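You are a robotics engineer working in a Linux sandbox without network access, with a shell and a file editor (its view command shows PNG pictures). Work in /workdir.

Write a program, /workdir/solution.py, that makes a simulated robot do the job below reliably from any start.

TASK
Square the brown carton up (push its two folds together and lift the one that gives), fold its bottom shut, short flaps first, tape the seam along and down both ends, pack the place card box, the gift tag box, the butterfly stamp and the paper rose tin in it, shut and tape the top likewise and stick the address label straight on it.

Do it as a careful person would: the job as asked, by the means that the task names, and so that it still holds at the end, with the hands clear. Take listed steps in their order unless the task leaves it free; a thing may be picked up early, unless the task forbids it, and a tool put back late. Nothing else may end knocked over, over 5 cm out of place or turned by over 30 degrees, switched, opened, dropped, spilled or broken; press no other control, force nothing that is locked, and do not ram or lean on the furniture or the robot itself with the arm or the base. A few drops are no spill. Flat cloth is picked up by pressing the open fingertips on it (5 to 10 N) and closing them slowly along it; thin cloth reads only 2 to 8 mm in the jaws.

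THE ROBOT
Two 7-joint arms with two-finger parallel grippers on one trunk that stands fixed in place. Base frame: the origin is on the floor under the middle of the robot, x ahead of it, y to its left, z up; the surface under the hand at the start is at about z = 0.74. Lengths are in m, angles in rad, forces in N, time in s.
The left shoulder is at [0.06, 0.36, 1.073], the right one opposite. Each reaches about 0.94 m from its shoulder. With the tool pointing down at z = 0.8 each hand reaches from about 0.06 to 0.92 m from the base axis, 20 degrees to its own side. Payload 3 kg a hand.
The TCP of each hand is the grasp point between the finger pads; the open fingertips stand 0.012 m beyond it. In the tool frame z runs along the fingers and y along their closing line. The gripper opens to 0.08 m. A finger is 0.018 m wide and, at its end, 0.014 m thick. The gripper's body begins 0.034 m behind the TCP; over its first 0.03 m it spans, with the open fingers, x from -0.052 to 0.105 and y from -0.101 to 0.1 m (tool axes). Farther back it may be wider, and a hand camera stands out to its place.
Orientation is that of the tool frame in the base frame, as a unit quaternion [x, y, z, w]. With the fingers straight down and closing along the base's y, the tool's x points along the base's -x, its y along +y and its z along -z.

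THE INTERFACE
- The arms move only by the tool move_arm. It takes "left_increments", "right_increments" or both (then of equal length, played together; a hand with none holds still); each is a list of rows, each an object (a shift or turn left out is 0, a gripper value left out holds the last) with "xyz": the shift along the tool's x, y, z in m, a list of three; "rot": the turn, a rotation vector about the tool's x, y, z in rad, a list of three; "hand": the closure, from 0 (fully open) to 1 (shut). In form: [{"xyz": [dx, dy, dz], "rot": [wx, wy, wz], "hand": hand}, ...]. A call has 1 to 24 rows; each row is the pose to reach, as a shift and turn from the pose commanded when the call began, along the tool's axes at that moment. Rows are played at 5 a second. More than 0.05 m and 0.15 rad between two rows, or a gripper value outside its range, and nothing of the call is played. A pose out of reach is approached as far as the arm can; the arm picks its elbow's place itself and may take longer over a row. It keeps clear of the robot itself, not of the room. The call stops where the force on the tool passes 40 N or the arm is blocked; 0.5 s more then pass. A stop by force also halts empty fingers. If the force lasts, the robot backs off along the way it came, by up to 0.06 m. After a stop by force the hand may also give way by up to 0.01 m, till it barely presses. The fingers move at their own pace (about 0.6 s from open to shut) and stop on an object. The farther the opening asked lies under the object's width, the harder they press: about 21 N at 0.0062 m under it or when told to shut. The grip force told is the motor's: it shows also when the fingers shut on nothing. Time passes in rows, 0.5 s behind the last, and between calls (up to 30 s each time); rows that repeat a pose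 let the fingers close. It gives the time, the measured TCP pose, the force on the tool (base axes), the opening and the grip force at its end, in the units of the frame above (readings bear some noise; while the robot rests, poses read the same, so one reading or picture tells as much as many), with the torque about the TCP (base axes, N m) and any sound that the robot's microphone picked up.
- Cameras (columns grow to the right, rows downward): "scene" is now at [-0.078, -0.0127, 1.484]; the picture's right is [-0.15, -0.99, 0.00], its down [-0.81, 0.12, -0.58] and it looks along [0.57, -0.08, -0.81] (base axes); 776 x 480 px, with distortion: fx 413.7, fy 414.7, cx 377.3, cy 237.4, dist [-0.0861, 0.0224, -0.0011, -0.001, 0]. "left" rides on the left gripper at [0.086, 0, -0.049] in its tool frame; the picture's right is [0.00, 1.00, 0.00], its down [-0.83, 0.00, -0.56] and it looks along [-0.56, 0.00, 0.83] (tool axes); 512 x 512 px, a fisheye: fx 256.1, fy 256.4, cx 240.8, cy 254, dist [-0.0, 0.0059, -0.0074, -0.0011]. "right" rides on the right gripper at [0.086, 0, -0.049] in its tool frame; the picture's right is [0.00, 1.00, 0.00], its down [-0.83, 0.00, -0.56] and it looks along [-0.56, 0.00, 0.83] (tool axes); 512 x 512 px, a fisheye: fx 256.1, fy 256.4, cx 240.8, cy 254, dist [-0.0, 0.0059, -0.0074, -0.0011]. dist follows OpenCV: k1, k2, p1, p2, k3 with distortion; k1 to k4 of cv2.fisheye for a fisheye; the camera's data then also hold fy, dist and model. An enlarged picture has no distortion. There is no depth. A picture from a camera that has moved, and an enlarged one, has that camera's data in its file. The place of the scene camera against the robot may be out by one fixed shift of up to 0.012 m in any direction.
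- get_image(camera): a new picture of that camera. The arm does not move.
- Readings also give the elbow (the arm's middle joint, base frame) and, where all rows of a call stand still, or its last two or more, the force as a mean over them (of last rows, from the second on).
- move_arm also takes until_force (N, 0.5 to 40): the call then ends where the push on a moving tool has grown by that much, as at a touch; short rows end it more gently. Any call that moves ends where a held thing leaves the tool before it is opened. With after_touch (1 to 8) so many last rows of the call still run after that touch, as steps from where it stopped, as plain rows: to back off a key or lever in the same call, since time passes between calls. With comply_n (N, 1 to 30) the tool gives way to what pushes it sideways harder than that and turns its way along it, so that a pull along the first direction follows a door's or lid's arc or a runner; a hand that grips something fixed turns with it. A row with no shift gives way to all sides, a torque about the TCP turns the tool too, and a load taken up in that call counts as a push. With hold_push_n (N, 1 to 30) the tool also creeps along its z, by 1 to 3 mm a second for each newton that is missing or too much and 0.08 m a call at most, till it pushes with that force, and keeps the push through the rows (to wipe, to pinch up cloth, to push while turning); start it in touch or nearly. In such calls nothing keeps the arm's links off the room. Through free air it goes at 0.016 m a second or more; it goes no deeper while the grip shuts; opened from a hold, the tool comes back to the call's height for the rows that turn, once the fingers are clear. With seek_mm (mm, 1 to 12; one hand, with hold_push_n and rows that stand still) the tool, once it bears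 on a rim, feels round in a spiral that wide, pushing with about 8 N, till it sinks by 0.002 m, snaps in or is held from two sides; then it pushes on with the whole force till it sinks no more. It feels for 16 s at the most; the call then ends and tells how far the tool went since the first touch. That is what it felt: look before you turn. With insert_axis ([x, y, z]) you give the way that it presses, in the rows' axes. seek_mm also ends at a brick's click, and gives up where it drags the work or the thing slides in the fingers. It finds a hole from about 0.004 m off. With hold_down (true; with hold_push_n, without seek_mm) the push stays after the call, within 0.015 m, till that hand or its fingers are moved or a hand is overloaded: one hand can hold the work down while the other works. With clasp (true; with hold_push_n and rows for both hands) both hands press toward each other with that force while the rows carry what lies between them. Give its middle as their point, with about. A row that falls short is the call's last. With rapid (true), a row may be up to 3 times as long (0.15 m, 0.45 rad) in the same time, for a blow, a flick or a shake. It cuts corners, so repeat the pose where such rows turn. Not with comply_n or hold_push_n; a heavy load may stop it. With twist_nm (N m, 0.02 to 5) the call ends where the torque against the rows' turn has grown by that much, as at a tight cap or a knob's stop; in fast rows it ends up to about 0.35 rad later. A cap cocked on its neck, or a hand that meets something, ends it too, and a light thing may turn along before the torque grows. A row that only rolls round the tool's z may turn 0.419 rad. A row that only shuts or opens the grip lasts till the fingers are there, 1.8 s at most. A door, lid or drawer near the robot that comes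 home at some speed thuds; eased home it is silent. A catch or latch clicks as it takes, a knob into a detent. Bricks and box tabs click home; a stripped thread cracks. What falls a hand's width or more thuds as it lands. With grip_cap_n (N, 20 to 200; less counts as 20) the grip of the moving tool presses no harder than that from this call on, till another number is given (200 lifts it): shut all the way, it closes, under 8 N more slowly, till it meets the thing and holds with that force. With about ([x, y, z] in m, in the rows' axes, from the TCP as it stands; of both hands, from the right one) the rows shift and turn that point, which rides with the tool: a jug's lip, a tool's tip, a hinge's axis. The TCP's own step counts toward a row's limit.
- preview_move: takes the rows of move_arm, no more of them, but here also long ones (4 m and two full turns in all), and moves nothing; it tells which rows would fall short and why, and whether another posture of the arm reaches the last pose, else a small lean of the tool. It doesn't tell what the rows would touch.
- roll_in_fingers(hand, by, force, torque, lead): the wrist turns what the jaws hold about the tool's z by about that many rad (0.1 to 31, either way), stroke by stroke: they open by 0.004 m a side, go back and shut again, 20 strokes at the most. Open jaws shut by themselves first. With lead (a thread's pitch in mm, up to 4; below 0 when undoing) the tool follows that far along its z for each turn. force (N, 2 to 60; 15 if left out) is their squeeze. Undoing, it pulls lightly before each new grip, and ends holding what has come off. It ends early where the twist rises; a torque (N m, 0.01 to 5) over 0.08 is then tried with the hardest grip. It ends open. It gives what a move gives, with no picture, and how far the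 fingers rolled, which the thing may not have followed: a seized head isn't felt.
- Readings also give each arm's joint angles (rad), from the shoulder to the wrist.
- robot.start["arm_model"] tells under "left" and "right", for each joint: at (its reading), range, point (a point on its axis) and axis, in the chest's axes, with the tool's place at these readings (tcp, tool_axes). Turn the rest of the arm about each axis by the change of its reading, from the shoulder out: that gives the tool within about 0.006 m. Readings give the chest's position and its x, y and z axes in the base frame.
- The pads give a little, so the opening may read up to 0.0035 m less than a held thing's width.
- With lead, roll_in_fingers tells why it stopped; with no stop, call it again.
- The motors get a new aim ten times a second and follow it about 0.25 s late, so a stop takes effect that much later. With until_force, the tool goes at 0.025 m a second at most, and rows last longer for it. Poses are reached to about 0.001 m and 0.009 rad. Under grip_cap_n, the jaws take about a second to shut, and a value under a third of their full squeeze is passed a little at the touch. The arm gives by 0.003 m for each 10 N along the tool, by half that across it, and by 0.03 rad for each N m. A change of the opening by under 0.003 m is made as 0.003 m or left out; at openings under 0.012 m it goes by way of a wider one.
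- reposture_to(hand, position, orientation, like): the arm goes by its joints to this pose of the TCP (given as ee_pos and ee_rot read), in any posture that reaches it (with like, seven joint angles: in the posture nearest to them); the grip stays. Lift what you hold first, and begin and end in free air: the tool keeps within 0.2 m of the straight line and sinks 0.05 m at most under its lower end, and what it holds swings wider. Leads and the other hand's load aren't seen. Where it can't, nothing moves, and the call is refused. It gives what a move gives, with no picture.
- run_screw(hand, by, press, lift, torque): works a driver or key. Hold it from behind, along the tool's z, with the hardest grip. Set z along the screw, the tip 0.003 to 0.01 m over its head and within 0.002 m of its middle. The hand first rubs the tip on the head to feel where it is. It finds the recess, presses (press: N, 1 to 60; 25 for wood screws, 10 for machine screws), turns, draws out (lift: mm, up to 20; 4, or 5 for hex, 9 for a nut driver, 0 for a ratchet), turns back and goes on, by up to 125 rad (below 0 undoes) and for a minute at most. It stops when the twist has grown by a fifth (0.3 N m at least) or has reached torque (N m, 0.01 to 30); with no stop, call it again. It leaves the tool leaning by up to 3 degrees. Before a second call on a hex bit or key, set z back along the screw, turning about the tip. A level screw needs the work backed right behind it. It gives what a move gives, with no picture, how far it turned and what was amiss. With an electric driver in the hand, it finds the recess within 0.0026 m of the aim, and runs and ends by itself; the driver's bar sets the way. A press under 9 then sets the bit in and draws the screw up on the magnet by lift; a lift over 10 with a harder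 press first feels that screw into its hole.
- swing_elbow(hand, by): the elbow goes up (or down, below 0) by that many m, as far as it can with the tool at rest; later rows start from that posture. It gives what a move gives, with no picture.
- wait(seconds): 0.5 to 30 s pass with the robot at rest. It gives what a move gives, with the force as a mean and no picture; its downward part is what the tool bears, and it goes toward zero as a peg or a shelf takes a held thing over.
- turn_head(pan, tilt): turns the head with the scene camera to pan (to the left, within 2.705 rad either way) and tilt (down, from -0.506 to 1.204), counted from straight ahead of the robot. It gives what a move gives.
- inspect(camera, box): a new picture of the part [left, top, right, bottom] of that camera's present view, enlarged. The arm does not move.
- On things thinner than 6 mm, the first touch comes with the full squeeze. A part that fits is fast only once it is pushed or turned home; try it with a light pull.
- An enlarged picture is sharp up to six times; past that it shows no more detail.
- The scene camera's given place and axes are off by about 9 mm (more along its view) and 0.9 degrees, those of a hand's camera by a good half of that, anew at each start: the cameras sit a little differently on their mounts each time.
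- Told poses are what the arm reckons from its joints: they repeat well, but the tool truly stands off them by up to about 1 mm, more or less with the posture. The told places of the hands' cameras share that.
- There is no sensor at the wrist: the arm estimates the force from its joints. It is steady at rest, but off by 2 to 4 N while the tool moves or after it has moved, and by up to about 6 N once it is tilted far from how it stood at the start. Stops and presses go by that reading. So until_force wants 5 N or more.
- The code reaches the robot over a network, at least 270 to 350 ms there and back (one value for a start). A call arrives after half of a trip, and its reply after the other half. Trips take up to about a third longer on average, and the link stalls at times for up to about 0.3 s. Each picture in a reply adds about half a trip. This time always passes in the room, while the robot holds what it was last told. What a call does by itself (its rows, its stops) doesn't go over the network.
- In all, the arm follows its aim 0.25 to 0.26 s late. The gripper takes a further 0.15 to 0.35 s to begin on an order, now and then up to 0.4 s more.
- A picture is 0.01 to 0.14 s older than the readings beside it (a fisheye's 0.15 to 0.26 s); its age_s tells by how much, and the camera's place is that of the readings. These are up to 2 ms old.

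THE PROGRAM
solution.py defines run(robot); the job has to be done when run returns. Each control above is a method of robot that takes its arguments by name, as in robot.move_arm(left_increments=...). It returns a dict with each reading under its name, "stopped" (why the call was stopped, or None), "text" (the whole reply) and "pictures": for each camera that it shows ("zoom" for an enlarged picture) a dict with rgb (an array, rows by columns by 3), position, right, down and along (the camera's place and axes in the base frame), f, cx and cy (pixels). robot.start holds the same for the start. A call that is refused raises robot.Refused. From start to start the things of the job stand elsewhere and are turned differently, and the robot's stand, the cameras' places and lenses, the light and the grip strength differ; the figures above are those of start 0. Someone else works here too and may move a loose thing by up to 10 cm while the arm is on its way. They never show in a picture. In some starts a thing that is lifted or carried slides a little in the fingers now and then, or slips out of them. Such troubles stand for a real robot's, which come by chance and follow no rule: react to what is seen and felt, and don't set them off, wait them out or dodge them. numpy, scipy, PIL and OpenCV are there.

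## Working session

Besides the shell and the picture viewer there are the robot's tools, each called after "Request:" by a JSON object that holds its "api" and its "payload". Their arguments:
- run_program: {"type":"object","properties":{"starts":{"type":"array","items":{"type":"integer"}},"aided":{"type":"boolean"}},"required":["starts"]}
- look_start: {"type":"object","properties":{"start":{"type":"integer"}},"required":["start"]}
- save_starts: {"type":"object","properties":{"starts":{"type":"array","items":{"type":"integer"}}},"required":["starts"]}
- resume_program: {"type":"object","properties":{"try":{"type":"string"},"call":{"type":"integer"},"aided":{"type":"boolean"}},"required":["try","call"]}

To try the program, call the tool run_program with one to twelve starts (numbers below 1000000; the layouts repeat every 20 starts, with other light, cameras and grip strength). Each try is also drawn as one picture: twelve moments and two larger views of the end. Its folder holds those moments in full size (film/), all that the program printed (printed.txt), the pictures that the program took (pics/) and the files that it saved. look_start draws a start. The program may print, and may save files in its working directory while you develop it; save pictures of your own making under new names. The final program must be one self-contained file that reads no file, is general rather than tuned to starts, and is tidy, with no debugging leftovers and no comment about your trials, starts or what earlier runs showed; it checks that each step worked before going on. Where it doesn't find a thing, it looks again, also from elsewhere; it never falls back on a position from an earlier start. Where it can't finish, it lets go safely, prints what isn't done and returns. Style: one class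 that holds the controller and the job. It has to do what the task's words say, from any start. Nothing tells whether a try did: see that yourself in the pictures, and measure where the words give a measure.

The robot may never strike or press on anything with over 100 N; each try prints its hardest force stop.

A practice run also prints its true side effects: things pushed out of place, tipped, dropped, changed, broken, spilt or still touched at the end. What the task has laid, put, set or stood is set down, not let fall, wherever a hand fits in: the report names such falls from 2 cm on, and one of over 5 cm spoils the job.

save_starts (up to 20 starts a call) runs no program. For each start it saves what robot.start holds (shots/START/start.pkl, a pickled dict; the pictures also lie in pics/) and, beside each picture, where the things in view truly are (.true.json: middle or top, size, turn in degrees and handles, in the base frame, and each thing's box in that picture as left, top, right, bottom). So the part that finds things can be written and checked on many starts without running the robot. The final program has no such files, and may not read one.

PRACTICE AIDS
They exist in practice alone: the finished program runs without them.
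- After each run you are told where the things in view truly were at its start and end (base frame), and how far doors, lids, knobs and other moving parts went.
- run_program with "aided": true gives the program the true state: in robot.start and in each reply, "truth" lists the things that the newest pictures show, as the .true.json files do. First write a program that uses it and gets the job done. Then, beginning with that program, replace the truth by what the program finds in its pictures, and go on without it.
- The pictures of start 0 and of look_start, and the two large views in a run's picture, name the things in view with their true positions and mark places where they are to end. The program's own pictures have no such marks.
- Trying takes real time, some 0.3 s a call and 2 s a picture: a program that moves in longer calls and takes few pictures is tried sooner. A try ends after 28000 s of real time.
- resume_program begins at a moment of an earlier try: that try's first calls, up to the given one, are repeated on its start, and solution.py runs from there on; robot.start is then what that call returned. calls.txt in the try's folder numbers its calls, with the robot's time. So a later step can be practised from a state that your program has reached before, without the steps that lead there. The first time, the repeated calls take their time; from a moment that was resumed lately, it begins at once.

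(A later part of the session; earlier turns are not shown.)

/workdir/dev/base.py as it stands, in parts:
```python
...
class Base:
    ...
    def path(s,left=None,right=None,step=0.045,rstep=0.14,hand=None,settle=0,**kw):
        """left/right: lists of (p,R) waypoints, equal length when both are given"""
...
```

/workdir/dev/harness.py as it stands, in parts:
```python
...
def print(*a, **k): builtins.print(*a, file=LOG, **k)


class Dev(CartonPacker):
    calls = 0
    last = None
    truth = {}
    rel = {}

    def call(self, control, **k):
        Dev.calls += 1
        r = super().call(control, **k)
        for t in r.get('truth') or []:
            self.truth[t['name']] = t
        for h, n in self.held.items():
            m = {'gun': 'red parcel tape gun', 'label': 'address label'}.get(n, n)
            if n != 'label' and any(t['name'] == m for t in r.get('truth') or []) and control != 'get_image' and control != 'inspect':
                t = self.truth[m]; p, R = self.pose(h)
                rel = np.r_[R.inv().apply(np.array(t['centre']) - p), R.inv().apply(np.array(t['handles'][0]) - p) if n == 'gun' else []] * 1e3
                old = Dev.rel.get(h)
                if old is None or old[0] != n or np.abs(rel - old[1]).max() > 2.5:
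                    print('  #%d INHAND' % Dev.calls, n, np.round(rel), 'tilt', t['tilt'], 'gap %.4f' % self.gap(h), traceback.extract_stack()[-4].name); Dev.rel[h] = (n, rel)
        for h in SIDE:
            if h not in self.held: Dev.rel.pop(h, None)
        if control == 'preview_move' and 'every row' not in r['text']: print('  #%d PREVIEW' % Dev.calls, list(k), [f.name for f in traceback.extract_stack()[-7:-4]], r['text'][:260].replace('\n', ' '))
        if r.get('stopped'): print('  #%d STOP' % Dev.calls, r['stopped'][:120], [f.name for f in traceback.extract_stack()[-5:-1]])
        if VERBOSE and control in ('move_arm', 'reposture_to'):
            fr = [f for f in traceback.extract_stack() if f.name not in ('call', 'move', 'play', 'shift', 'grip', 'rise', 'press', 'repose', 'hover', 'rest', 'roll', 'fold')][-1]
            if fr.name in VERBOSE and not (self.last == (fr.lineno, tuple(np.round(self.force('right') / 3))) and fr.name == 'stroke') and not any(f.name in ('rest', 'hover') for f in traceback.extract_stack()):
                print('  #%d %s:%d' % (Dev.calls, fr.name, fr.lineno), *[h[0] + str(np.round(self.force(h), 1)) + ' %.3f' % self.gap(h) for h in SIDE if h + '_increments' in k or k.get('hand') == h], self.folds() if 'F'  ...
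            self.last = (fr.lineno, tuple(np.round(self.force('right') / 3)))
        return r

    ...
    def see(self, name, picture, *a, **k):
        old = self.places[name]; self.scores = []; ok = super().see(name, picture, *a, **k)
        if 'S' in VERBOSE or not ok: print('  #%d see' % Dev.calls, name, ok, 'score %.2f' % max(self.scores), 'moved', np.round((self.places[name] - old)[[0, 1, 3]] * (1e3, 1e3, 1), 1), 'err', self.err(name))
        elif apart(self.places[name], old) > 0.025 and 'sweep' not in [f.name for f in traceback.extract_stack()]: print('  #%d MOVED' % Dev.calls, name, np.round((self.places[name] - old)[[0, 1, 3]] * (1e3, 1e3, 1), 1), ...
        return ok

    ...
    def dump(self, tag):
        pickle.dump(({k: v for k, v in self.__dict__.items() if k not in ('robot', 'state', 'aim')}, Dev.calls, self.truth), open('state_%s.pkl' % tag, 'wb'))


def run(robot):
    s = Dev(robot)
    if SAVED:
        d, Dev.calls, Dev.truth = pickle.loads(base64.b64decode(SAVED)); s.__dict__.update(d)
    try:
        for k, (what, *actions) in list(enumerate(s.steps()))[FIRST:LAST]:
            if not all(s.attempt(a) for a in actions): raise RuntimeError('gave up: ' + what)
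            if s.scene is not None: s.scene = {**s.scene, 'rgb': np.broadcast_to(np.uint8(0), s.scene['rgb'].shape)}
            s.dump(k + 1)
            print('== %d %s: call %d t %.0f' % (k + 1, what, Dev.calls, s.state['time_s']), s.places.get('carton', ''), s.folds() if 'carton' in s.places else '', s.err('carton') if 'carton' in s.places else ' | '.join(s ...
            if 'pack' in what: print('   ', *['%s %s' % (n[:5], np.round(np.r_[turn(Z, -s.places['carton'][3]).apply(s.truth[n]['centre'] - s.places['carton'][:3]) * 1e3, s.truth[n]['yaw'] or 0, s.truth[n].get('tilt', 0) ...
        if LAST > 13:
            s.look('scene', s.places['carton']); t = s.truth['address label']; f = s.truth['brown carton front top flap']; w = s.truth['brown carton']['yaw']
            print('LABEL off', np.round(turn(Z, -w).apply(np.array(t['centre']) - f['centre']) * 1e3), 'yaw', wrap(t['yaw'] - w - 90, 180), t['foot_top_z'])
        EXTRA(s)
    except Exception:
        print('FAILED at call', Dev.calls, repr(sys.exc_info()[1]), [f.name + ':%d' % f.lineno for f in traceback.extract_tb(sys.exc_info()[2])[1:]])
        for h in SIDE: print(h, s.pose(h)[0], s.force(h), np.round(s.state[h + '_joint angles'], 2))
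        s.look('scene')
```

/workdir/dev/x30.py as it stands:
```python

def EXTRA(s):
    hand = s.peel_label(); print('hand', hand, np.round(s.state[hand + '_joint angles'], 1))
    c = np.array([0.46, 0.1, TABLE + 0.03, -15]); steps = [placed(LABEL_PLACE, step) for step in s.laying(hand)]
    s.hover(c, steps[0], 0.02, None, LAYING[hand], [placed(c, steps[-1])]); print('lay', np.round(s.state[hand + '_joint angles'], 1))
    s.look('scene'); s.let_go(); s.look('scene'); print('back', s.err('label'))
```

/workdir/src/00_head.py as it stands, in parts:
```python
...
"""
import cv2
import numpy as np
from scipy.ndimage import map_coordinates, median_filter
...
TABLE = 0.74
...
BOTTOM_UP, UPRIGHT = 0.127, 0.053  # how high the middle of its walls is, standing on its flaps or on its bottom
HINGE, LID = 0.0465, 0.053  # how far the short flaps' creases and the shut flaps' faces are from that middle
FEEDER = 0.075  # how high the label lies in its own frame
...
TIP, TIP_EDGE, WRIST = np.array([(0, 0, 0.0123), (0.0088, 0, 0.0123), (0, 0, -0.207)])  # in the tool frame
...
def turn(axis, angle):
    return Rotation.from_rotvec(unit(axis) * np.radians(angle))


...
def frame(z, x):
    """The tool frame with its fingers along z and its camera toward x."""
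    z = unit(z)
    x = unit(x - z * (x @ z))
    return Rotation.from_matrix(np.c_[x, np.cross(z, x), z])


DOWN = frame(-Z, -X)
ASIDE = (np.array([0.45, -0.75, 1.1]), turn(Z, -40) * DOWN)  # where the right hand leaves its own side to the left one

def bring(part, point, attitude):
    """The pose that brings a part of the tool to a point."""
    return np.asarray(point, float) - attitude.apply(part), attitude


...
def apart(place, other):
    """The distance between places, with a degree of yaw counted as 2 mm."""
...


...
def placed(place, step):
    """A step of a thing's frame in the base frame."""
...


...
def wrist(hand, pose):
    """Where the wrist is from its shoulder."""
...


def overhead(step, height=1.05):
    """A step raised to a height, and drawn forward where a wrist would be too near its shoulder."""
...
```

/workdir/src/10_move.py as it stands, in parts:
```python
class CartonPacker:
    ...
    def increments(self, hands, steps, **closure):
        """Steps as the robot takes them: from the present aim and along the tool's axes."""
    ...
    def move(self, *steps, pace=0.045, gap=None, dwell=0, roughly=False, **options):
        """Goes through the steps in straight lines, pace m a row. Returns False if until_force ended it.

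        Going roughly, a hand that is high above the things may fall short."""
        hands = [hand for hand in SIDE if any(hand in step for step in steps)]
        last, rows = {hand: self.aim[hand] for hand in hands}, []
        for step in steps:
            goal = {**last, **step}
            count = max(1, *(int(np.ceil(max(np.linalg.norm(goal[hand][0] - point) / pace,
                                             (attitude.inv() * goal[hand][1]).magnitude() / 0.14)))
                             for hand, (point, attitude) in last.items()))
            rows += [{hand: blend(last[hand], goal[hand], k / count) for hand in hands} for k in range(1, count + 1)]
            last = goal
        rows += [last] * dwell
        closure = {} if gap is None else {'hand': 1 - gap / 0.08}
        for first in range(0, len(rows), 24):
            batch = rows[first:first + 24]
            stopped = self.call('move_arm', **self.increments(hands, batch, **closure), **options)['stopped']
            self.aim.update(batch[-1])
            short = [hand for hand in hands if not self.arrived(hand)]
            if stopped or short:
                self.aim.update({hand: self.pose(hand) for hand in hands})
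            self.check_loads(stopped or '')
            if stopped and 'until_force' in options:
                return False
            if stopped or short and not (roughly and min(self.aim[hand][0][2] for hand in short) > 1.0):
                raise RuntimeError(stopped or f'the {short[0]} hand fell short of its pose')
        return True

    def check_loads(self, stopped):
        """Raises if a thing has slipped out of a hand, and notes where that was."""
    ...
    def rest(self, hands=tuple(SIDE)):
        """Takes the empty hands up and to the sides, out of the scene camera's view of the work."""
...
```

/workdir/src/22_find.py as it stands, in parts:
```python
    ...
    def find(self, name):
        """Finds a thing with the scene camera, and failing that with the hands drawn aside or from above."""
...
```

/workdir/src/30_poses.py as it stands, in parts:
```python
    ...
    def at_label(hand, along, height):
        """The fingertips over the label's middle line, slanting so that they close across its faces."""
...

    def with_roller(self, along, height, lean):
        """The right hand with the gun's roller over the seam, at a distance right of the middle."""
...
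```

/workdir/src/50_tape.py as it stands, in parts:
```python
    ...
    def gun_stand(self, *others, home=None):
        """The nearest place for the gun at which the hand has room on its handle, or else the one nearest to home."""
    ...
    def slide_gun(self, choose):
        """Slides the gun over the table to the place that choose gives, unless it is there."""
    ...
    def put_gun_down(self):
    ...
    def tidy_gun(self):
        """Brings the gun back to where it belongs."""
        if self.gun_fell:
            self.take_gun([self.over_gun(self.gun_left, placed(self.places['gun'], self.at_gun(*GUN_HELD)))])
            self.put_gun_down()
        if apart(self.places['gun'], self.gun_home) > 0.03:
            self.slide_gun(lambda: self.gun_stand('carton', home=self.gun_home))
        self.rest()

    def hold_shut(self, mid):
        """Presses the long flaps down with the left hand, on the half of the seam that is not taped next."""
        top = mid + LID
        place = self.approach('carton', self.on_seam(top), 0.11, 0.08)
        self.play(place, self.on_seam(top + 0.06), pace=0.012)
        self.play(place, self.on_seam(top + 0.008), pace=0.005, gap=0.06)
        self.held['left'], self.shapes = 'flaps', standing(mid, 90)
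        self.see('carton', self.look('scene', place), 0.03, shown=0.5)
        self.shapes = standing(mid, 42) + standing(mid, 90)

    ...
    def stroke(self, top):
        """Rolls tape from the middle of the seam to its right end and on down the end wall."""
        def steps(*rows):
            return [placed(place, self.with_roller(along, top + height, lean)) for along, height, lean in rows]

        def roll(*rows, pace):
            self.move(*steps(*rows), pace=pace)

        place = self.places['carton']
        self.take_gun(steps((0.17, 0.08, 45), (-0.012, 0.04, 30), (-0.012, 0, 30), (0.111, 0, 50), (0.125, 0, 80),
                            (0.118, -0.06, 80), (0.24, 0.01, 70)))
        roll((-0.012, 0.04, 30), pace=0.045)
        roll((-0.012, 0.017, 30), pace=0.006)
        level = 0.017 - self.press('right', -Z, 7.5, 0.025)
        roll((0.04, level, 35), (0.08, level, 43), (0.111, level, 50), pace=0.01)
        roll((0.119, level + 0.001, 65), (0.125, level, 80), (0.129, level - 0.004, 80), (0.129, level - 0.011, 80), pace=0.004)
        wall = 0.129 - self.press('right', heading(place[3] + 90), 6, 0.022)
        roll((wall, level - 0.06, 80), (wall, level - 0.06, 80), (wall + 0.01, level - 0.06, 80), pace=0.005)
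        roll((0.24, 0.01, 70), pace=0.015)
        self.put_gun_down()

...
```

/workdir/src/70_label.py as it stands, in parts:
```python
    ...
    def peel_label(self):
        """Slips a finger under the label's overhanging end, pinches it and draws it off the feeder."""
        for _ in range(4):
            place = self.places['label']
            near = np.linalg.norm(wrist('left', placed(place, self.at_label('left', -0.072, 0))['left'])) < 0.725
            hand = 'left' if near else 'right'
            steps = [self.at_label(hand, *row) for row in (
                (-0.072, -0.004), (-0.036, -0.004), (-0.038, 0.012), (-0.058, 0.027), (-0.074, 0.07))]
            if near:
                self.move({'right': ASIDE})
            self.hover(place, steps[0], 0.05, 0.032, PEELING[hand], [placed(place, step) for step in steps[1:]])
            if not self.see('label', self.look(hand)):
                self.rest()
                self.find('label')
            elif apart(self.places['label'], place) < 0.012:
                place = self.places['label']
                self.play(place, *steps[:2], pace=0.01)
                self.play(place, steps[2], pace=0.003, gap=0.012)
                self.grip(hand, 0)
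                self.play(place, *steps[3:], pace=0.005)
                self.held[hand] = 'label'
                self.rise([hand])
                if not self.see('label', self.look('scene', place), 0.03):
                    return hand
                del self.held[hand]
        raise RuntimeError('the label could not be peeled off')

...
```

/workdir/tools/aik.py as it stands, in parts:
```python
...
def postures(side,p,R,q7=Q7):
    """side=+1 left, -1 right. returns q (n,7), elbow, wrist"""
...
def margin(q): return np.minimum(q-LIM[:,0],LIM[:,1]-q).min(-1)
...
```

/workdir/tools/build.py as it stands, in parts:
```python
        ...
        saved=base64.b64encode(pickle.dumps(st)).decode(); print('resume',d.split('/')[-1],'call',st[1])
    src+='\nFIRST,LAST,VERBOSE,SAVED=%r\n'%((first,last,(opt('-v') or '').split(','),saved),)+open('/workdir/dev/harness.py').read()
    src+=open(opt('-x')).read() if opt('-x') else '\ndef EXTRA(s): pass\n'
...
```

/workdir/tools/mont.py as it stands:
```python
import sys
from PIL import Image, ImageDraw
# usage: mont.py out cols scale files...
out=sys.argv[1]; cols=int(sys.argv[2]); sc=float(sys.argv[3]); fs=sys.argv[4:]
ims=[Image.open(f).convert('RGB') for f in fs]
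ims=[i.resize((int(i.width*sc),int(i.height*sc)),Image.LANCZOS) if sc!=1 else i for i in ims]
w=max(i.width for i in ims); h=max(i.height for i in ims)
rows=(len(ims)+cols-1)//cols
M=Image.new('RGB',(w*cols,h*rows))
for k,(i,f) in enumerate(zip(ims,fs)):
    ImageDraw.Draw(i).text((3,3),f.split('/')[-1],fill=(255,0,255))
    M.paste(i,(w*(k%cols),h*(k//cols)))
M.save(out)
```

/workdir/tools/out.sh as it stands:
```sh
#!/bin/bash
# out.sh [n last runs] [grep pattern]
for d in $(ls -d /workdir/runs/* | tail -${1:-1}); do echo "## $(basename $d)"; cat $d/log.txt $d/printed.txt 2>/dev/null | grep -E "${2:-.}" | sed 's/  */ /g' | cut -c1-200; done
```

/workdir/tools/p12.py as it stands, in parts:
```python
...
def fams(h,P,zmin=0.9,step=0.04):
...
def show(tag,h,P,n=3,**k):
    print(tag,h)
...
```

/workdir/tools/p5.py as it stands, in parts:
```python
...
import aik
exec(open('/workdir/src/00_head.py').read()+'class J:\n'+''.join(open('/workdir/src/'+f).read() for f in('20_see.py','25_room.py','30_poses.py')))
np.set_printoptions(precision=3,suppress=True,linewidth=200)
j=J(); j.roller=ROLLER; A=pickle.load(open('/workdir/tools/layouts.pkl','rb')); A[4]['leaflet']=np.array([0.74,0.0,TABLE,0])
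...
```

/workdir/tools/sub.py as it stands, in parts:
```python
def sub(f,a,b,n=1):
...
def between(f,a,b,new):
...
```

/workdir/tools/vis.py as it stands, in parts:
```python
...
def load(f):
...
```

```bash
cd /workdir; tools/out.sh 4 | grep -v '^==' | cut -c1-260
```

```text
## 075_start0
 #20 repose right ['EXTRA', 'peel_label'] True [-2.2 0.9 2. 2.6 -1.5 0.8 -0.6]
 #21 PREVIEW ['right_increments'] ['<module>', 'run', 'EXTRA'] right hand would fall short: row 6 (row 6: the arm would meet the robot's body; short by 0.01 m and 0.0 rad; another posture of the arm r
 #22 repose right ['EXTRA', 'peel_label'] True [-2.2 0.9 2. 2.6 -1.5 0.8 -0.6]
 #23 PREVIEW ['right_increments'] ['<module>', 'run', 'EXTRA'] right hand would fall short: row 6 (row 6: the arm would meet the robot's body; short by 0.01 m and 0.0 rad; another posture of the arm r
 #24 repose right ['EXTRA', 'peel_label'] True [-0.6 -0.4 0.4 2.7 0.5 0.2 -1.9]
 #28 peel_label:1217 r[0.7 1.8 4.4] 0.032 [ 0.8 -0.5 -1.6 2.9 -2.6 0.3 0.3]
FAILED at call 28 RuntimeError('the right hand fell short of its pose') ['EXTRA:1448', 'peel_label:1217', 'play:774', 'move:305']
left [0.6 0.4 1.08] [-0.2 0.9 -1. ] [-1.58 0.55 1.7 2.04 -0.58 1.24 0.35]
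right [ 0.366 -0.486 0.856] [0.7 1.8 4.4] [ 0.76 -0.54 -1.58 2.89 -2.58 0.34 0.33]
## 075_start10
 #11 MOVED gift tag box [40.4 36. 0.8] err gift t -0.3 -0.3 -0.3 ['run', '<genexpr>', 'attempt', 'survey']
 #13 MOVED label [ 6.3 -25.3 0.3] err label 1.9 -0.4 0.6 ['run', '<genexpr>', 'attempt', 'survey']
 #19 MOVED feeder [ 5.9 -24.7 0. ] err feeder 1.2 6.2 0.9 ['run', '<genexpr>', 'attempt', 'survey']
 #20 STOP stopped in row 9 (right hand): the force on the tool passed its limit at 45 N (the readings are from after the stop); th ['run', 'EXTRA', 'peel_label', 'move']
 #20 peel_label:1210 r[1.1 4.7 0.4] 0.080 [-2.3 0.5 1.8 2.1 -0.5 1.2 0.3]
FAILED at call 20 RuntimeError('stopped in row 9 (right hand): the force on the tool passed its limit at 45 N (the readings are from after the stop); the commanded pose is now the measured one') ['EXT
left [0.6 0.4 1.08] [ 0.7 0. -1.5] [-1.58 0.55 1.7 2.04 -0.58 1.24 0.34]
right [ 0.493 -0.647 1.095] [1.1 4.7 0.4] [-2.26 0.52 1.85 2.1 -0.54 1.24 0.31]
## 075_start19
 #20 repose right ['EXTRA', 'peel_label'] True [-2.1 0.9 2. 2.6 -1.4 0.7 -0.6]
 #24 peel_label:1217 r[ 0.1 -0.1 -0.3] 0.032 [-1.8 0.7 1.3 2.8 -2.6 0.5 0.3]
 #25 STOP stopped in row 4 (right hand): the held thing left the tool; the commanded pose is now the measured one ['EXTRA', 'peel_label', 'play', 'move']
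 #25 peel_label:1218 r[ 1.1 0.4 -2.7] 0.009 [-1.9 0.6 1.3 2.8 -2.6 0.4 0.3]
FAILED at call 25 RuntimeError('stopped in row 4 (right hand): the held thing left the tool; the commanded pose is now the measured one') ['EXTRA:1448', 'peel_label:1218', 'play:774', 'move:305']
left [0.6 0.4 1.08] [ 1.5 -0.6 2.5] [-1.59 0.56 1.7 2.05 -0.58 1.23 0.34]
right [ 0.422 -0.415 0.832] [ 1.1 0.4 -2.7] [-1.87 0.64 1.31 2.79 -2.55 0.44 0.25]
## 075_start5
 #21 STOP stopped in row 9 (right hand): the force on the tool passed its limit at 45 N (the readings are from after the stop); th ['run', 'EXTRA', 'peel_label', 'move']
 #21 peel_label:1210 r[-0.7 7.3 -0.4] 0.080 [-2.2 0.7 1.8 2. -0.7 1.3 0.4]
FAILED at call 21 RuntimeError('stopped in row 9 (right hand): the force on the tool passed its limit at 45 N (the readings are from after the stop); the commanded pose is now the measured one') ['EXT
left [0.6 0.4 1.08] [0.9 0.6 0.2] [-1.58 0.55 1.69 2.04 -0.58 1.24 0.34]
right [ 0.472 -0.7 1.097] [-0.7 7.3 -0.4] [-2.21 0.66 1.77 2.02 -0.67 1.34 0.41]
```

```bash
cd /workdir; ls runs/075_start10/film runs/075_start10/pics | tail -30 | tr '\n' ' '; python3 tools/mont.py /tmp/m.png 2 1 $(ls runs/075_start10/film/*.png | tail -1) $(ls runs/075_start10/pics/*scene.png | tail -1) $(ls runs/075_start0/film/*.png | tail -1) $(ls runs/075_start19/film/*.png | tail -1)
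```

```text
 runs/075_start10/pics: 000_left.json 000_left.png 000_right.json 000_right.png 000_scene.json 000_scene.png 008_scene.json 008_scene.png 009_left.json 009_left.png 010_right.json 010_right.png 013_left.json 013_left.png 014_left.json 014_left.png 016_right.json 016_right.png 017_right.json 017_right.png 020_right.json 020_right.png 024_scene.json 024_scene.png 025_scene.json 025_scene.png 027_scene.json 027_scene.png 
```

View /tmp/m.png

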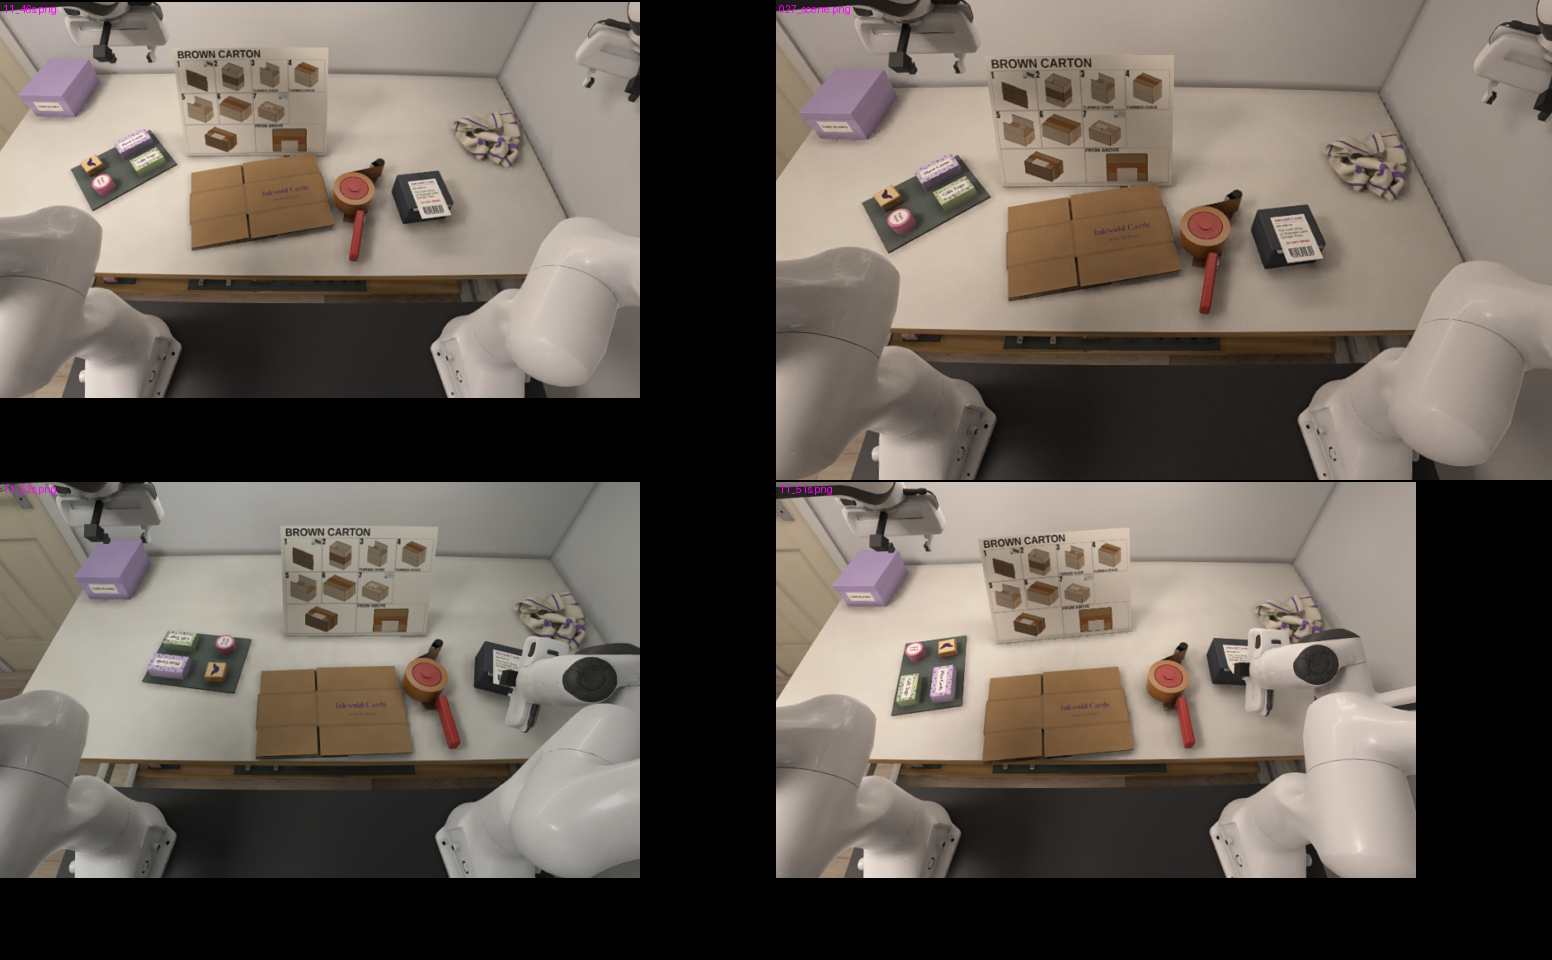

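```bash
cd /workdir; python3 - <<'E'
import json,glob
for k in range(20):
    out={}
    for f in glob.glob(f'shots/{k}/pics/*.true.json')+glob.glob(f'shots/{k}/*.true.json'):
        d=json.load(open(f)); d=d if isinstance(d,list) else d.get('things',d)
        for t in d:
            if t['name'] in('tea towel',) or 'blank' in t['name'] or 'lilac' in t['name']: out[t['name']]=t['centre']
    print(k,out)
E
grep -A14 'FAILED' runs/074_start10/log.txt | tail -3; grep -E 'stroke' runs/074_start10/log.txt | tail -4; sed -n 128,133p runs/074_start10/calls.txt
```

```text
0 {}
1 {}
2 {}
3 {}
4 {}
5 {}
6 {}
7 {}
8 {}
9 {}
10 {}
11 {}
12 {}
13 {}
14 {}
15 {}
16 {}
17 {}
18 {}
19 {}
right [ 0.343 -0.168  1.002] [-1.6  1.7 -4.4] [-1.51  1.37  1.49  2.59 -0.08  1.22 -3.04]
time_s: 301.9
left_ee_pos: [0.4482, 0.2734, 0.9335]
  #130 stroke:1026 r[-3.8 -5.8 -1.8] 0.022 bbf90 btf1 fbf90 ftf1 lbf91 rbf90 rw88 
  #131 stroke:1027 r[-1.4  2.5 -2.9] 0.022 bbf90 btf1 fbf90 ftf1 lbf91 rbf90 rw88 
  #132 STOP stopped in row 4 (right hand): the force on the tool passed its limit at 40 N (the readings are from after the stop); th ['stroke', 'roll', 'play', 'move']
  #132 stroke:1028 r[-1.6  1.7 -4.4] 0.022 bbf90 btf1 fbf90 ftf1 lbf91 rbf90 rw88 
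128 294.7 s move_arm
129 296.6 s move_arm
130 298.8 s move_arm
131 300.0 s move_arm
132 301.9 s move_arm
133 302.3 s get_image
```

```bash
cd /workdir; cat > tools/p18.py <<'E'
import sys; sys.path.insert(0,'/workdir/tools')
from p5 import *
for c in ((0.435,0.225),(0.525,0.17),(0.415,0.12),(0.51,0.05),(0.425,0.005)):
  site=np.array([*c,TABLE,-15])
  for top in (0.18,0.106):
    print(c,top)
    for r in ((0.17,0.08,45),(-0.012,0,30),(0.111,0,50),(0.125,0,80),(0.12,-0.06,80),(0.24,0.01,70),(0.21,0.03,55)):
        p,R=placed(site,j.with_roller(r[0],top+r[1],r[2]))['right']; q,e,w=aik.postures(-1,p,R); m=aik.margin(q)
        k=(q[:,1]>0)&(np.abs(q[:,4])<1.7)&(e[:,2]>0.95)&(m>0.1)&(q[:,6]<-1)
        if k.any(): i=e[k][:,1].argmax(); b=m[k].argmax(); print('   ',r,'elbow y nearest %.2f'%e[k][i,1],np.round(q[k][i],1),' best margin %.2f at y %.2f'%(m[k][b],e[k][b,1]))
  if c[0]>0.5: break
E
python3 tools/p18.py
```

```text
(0.435, 0.225) 0.18
    (0.17, 0.08, 45) elbow y nearest -0.12 [ 1.8  0.9 -1.9  2.1  1.4  2.5 -3.4]  best margin 0.80 at y -0.48
    (-0.012, 0, 30) elbow y nearest -0.10 [ 1.5  0.9 -1.3  1.5  1.7  2.1 -2.8]  best margin 1.11 at y -0.28
    (0.111, 0, 50) elbow y nearest -0.16 [ 1.8  0.6 -1.5  2.2  1.4  2.1 -3.5]  best margin 0.77 at y -0.50
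    (0.125, 0, 80) elbow y nearest -0.57 [-1.1  1.   1.4  2.5  0.4  1.  -3.5]  best margin 0.38 at y -0.61
    (0.12, -0.06, 80) elbow y nearest -0.57 [-1.   1.2  1.2  2.4  0.3  1.  -3.5]  best margin 0.32 at y -0.60
    (0.24, 0.01, 70) elbow y nearest -0.55 [-1.5  0.7  1.6  2.6  0.5  1.4 -3.5]  best margin 0.44 at y -0.64
    (0.21, 0.03, 55) elbow y nearest -0.31 [ 2.5  0.2 -2.3  2.4  1.   1.8 -3.5]  best margin 0.58 at y -0.55
(0.435, 0.225) 0.106
    (0.17, 0.08, 45) elbow y nearest -0.06 [ 1.7  1.3 -1.8  2.2  1.6  2.7 -3.5]  best margin 0.72 at y -0.49
    (-0.012, 0, 30) elbow y nearest -0.14 [ 1.3  0.7 -0.7  1.6  1.3  1.8 -2.9]  best margin 1.02 at y -0.28
    (0.111, 0, 50) elbow y nearest -0.22 [ 1.3  0.4 -0.9  2.2  1.2  1.7 -3.5]  best margin 0.74 at y -0.50
    (0.125, 0, 80) elbow y nearest -0.58 [-1.   1.2  1.2  2.4  0.2  1.  -3.5]  best margin 0.30 at y -0.60
    (0.12, -0.06, 80) elbow y nearest -0.57 [-0.9  1.4  1.1  2.3  0.1  0.9 -3.5]  best margin 0.24 at y -0.59
    (0.24, 0.01, 70) elbow y nearest -0.58 [-1.3  0.8  1.4  2.6  0.4  1.2 -3.5]  best margin 0.46 at y -0.65
    (0.21, 0.03, 55) elbow y nearest -0.39 [-1.1  0.2  1.4  2.4  0.8  1.5 -3.5]  best margin 0.54 at y -0.56
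(0.525, 0.17) 0.18
    (0.17, 0.08, 45) elbow y nearest -0.10 [ 1.4  1.2 -1.9  1.8  1.6  2.9 -3.5]  best margin 0.93 at y -0.52
    (-0.012, 0, 30) elbow y nearest -0.16 [ 1.1  0.8 -0.8  1.3  1.4  2.1 -2.8]  best margin 1.05 at y -0.27
    (0.111, 0, 50) elbow y nearest -0.16 [ 1.4  0.7 -1.3  1.9  1.4  2.2 -3.5]  best margin 0.81 at y -0.51
    (0.125, 0, 80) elbow y nearest -0.56 [-1.   1.   1.3  2.2  0.4  1.3 -3.5]  best margin 0.38 at y -0.61
    (0.12, -0.06, 80) elbow y nearest -0.57 [-1.   1.2  1.2  2.1  0.3  1.2 -3.5]  best margin 0.32 at y -0.60
    (0.24, 0.01, 70) elbow y nearest -0.54 [-1.3  0.7  1.3  2.3  0.5  1.6 -3.5]  best margin 0.51 at y -0.64
    (0.21, 0.03, 55) elbow y nearest -0.34 [ 0.4  0.1 -0.4  2.1  0.9  1.9 -3.5]  best margin 0.74 at y -0.59
(0.525, 0.17) 0.106
    (0.17, 0.08, 45) elbow y nearest -0.17 [ 1.4  0.7 -1.4  1.9  1.2  2.3 -3.5]  best margin 0.87 at y -0.53
    (-0.012, 0, 30) elbow y nearest -0.12 [ 1.2  1.  -1.1  1.3  1.6  2.1 -2.9]  best margin 0.96 at y -0.28
    (0.111, 0, 50) elbow y nearest -0.24 [ 0.8  0.5 -0.6  1.9  1.1  1.8 -3.5]  best margin 0.73 at y -0.51
    (0.125, 0, 80) elbow y nearest -0.57 [-1.   1.2  1.2  2.1  0.2  1.2 -3.5]  best margin 0.30 at y -0.60
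    (0.12, -0.06, 80) elbow y nearest -0.57 [-0.9  1.3  1.1  2.1  0.1  1.2 -3.5]  best margin 0.24 at y -0.59
    (0.24, 0.01, 70) elbow y nearest -0.57 [-1.2  0.8  1.2  2.3  0.3  1.4 -3.5]  best margin 0.45 at y -0.64
    (0.21, 0.03, 55) elbow y nearest -0.39 [-0.5  0.3  0.7  2.2  0.7  1.7 -3.5]  best margin 0.67 at y -0.59
```

```bash
cd /workdir; cat > tools/p19.py <<'E'
import sys; sys.path.insert(0,'/workdir/tools')
from p12 import *
def lab(along,height,phi): return {'right':bring(TIP+np.clip(phi/30,-1,1)*0.0088*X,(along,0,FEEDER+height),turn(Y,55)*turn(Z,phi)*frame(X,-Y))}
for k in (10,0,19,13,12,5,14,16):
  L=np.array(A[k]['feeder'],float)
  for phi in (-45,-30,0,30,45):
    S=[placed(L,lab(a,h,phi)) for a,h in ((-0.054,0.046),(-0.054,-0.004),(-0.036,-0.004),(-0.05,0.027),(-0.058,0.07))]
    w=wrist('right',S[1]['right']); r=fams('right',[s['right'] for s in [overhead(S[0])]+S+[overhead(S[-1])]])
    print(k,phi,'d %.3f'%np.hypot(*w[:2]),*(['m %.2f'%r[0][0],np.round(r[0][1],1)] if r else []))
for c in ((0.43,0.2),(0.43,0.0),(0.56,0.05)):
  G=np.array([c[0]+0.038,c[1],TABLE+UPRIGHT+LID-FEEDER,75])
  for phi in (-45,30,45): show((c,phi),'right',[placed(G,lab(a,h,phi))['right'] for a,h in ((0,0.2),(0,0.083),(-0.033,0.019),(-0.065,0.019))],1)
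E
python3 tools/p19.py
```

```text
10 -45 d 0.255
10 -30 d 0.214 m 0.06 [ 1.8  0.8 -1.8  2.2 -2.8 -0.5  1.5]
10 0 d 0.170 m 0.06 [ 1.1 -0.7 -1.1  2.6 -1.3  0.5 -0.7]
10 30 d 0.208 m 0.01 [-1.6  0.8  1.8  2.2  2.8 -0.6  1.5]
10 45 d 0.249
0 -45 d 0.288 m 0.11 [-2.4  0.6  2.4  2.7 -1.4  1.4 -0.2]
0 -30 d 0.253 m 0.10 [ 2.4  0.5 -2.6  2.7 -0.8  0.5 -0.6]
0 0 d 0.229 m 0.21 [ 0.6 -0.6 -1.   2.6 -1.2  0.4 -0.7]
0 30 d 0.274 m 0.08 [-2.3  1.2  1.8  2.7 -1.1  0.6 -1.2]
0 45 d 0.314 m 0.18 [ 1.3  0.8 -2.2  2.7  1.5  1.7 -3. ]
19 -45 d 0.290 m 0.12 [-2.2  0.5  2.5  2.7 -1.4  1.3 -0.2]
19 -30 d 0.256 m 0.12 [ 2.5  0.5 -2.6  2.7 -0.8  0.4 -0.7]
19 0 d 0.233 m 0.22 [-2.3  0.6  2.1  2.6 -1.2  0.4 -0.8]
19 30 d 0.279 m 0.09 [-2.1  1.4  1.8  2.7 -1.2  0.8 -1.2]
19 45 d 0.319 m 0.17 [ 0.2 -0.6 -0.6  2.7  0.9  0.8 -2.8]
13 -45 d 0.365 m 0.35 [ 1.7 -1.  -1.1  2.6 -1.3  2.2  0.3]
13 -30 d 0.317 m 0.18 [-2.   0.7  2.4  2.7 -1.2  1.5  0. ]
13 0 d 0.239 m 0.16 [ 0.3 -0.4 -0.3  2.7 -1.   0.4 -0.4]
13 30 d 0.215 m 0.18 [-2.   0.8  1.8  2.6 -1.4  0.3 -0.4]
13 45 d 0.232 m 0.27 [-2.   1.2  1.6  2.7 -1.4  0.3 -0.7]
12 -45 d 0.385 m 0.41 [-1.3  0.9  2.1  2.6 -1.3  2.1  0.2]
12 -30 d 0.337 m 0.24 [-1.5  1.   2.2  2.6 -1.4  1.8  0.1]
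12 0 d 0.258 m 0.19 [ 0.5 -0.4 -0.4  2.7 -1.   0.4 -0.4]
12 30 d 0.230 m 0.22 [-1.9  0.8  1.8  2.6 -1.4  0.3 -0.5]
12 45 d 0.244 m 0.29 [-1.8  1.3  1.6  2.7 -1.4  0.4 -0.8]
5 -45 d 0.413 m 0.55 [-1.1  1.1  1.9  2.4 -1.   2.4  0.7]
5 -30 d 0.363 m 0.35 [-1.2  1.2  2.1  2.6 -1.2  2.3  0.6]
5 0 d 0.262 m 0.04 [-1.6  1.1  2.1  2.6 -1.5  1.5  0.2]
5 30 d 0.183
5 45 d 0.167 m 0.02 [-1.7  1.5  1.7  2.6 -2.   0.8 -0.1]
14 -45 d 0.276 m 0.28 [ 2.1  0.5 -2.3  2.7 -1.2  0.3 -0.5]
14 -30 d 0.261 m 0.29 [-0.7 -0.4  0.4  2.7 -1.1  0.2 -0.7]
14 0 d 0.284 m 0.25 [-2.2  1.   1.9  2.6 -1.3  0.6 -1.1]
14 30 d 0.359 m 0.27 [-2.4  1.4  1.8  2.7 -0.7  0.9 -1.7]
14 45 d 0.405 m 0.39 [ 0.2 -0.5 -0.8  2.6  0.7  1.1 -2.9]
16 -45 d 0.380 m 0.36 [-2.   0.5  2.4  2.6 -1.3  1.4 -0.1]
16 -30 d 0.343 m 0.30 [-1.8  0.8  2.2  2.7 -1.5  1.3 -0.2]
16 0 d 0.305 m 0.34 [-2.   0.8  2.   2.6 -1.4  0.7 -0.6]
16 30 d 0.328 m 0.30 [-1.9  1.3  1.8  2.7 -1.2  0.7 -1. ]
16 45 d 0.359 m 0.30 [ 0.1 -0.4 -0.3  2.7  1.1  0.8 -2.8]
((0.43, 0.2), -45) right
    0.94 [ 1.5  0.3 -0.5  2.  -1.3  0.5 -0.6] [ 1.5  0.5 -0.6  2.1 -1.8  0.4  0.2]
((0.43, 0.2), 30) right
    0.93 [-0.   0.5  0.9  1.8  0.4  0.8 -2.5] [-0.1  0.8  1.   2.1  0.4  0.5 -2.7]
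((0.43, 0.2), 45) right
    0.84 [ 0.1  0.6  0.8  1.6  0.6  1.1 -2.6] [-0.1  0.9  0.9  1.9  0.4  0.9 -2.8]
((0.43, 0.0), -45) right
    0.43 [-1.4  0.3  2.2  2.5 -1.8  0.6 -0.4] [-0.4  0.2  1.   2.6 -2.4  0.7  0.2]
((0.43, 0.0), 30) right
    0.63 [-1.   1.   1.7  2.2 -0.3  0.9 -2.2] [-1.   1.1  1.3  2.4 -0.5  0.7 -2.4]
((0.43, 0.0), 45) right
    0.81 [-0.8  0.6  1.4  2.   0.3  1.2 -2.7] [-0.8  0.9  1.1  2.2  0.1  0.9 -2.8]
((0.56, 0.05), -45) right
    0.47 [ 1.4  0.3 -0.9  2.1 -1.5  0.1 -0.5] [-0.1  0.5  0.7  2.2 -2.4  0.6 -0. ]
((0.56, 0.05), 30) right
    0.85 [-0.4  0.7  1.   1.7  0.2  1.1 -2.6] [-0.5  0.9  1.   1.9  0.1  0.8 -2.8]
((0.56, 0.05), 45) right
    0.78 [-0.2  0.8  0.9  1.4  0.4  1.4 -2.7] [-0.3  0.9  0.8  1.6  0.2  1.2 -2.9]
```

```bash
cd /workdir; cat > /tmp/e.py <<'E'
exec(open('/workdir/tools/sub.py').read())
between('00_head.py',"ASIDE = (","\n\n","ASIDE = (np.array([0.66, -0.44, 1.2]), DOWN)  # where the right hand makes way for the left one")
sub('70_label.py',"(-0.072, -0.004), (-0.036, -0.004), (-0.038, 0.012), (-0.058, 0.027), (-0.074, 0.07))]","(-0.054, -0.004), (-0.036, -0.004), (-0.038, 0.012), (-0.05, 0.03), (-0.054, 0.08))]")
sub('70_label.py',"self.at_label('left', -0.072, 0))['left'])) < 0.725","self.at_label('left', -0.054, 0))['left'])) < 0.73")
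sub('10_move.py','''            stopped = self.call('move_arm', **self.increments(hands, batch, **closure), **options)['stopped']
''','''            stopped = self.call('move_arm', **self.increments(hands, batch, **closure), **options)['stopped'] or ''
''')
sub('10_move.py','''            self.check_loads(stopped or '')
''','''            self.check_loads(stopped)
            if 'left the tool' in stopped:  # it was only brushed, not carried
                row = int(re.search(r'row (\\d+)', stopped)[1])
                return self.move(*rows[first + row - 1:], pace=pace, gap=gap, roughly=roughly, **options)
''')
sub('00_head.py',"import cv2\n","import re\n\nimport cv2\n")
sub('50_tape.py',"        roll((0.24, 0.01, 70), pace=0.015)\n","        roll((0.17, -0.03, 72), (0.21, 0.04, 55), pace=0.02)\n")
sub('50_tape.py',"(0.118, -0.06, 80), (0.24, 0.01, 70)))","(0.118, -0.06, 80), (0.21, 0.04, 55)))")
between('50_tape.py',"        if apart(self.places['gun'], self.gun_home) > 0.03:","    def hold_shut",'''        for _ in range(2):
            if apart(self.find('gun'), self.gun_home) > 0.025:
                self.slide_gun(lambda: self.gun_stand('carton', home=self.gun_home))
                self.rest()

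''')
sub('50_tape.py',"            self.put_gun_down()\n        for _ in range(2):","            self.put_gun_down()\n            self.rest()\n        for _ in range(2):")
H='dev/harness.py'
sub(H,"        if control == 'preview_move' and","""        if 'right_elbow' in r and r['right_elbow'][1] < -0.62 and r['right_elbow'][1] < Dev.elbow - 0.005:
            Dev.elbow = r['right_elbow'][1]; print('  #%d ELBOW' % Dev.calls, np.round(r['right_elbow'], 3), [f.name + ':%d' % f.lineno for f in traceback.extract_stack()[-6:-2]])
        if control == 'preview_move' and""")
sub(H,"    calls = 0\n","    calls = 0\n    elbow = 0\n")
sub(H,"            s.dump(k + 1)\n","            s.dump(k + 1); Dev.elbow = 0\n")
sub(H,"and 'sweep' not in [f.name","and 'survey' not in [f.name")
sub(H,"[f.name for f in traceback.extract_stack()[-7:-4]], r['text'][:260]","[f.name for f in traceback.extract_stack()[-6:-3]], r['text'][22:160]")
E
python3 /tmp/e.py; python3 tools/build.py 0 1 -v P,Q,peel_label -x dev/x30.py
```

```text
(no output)
```

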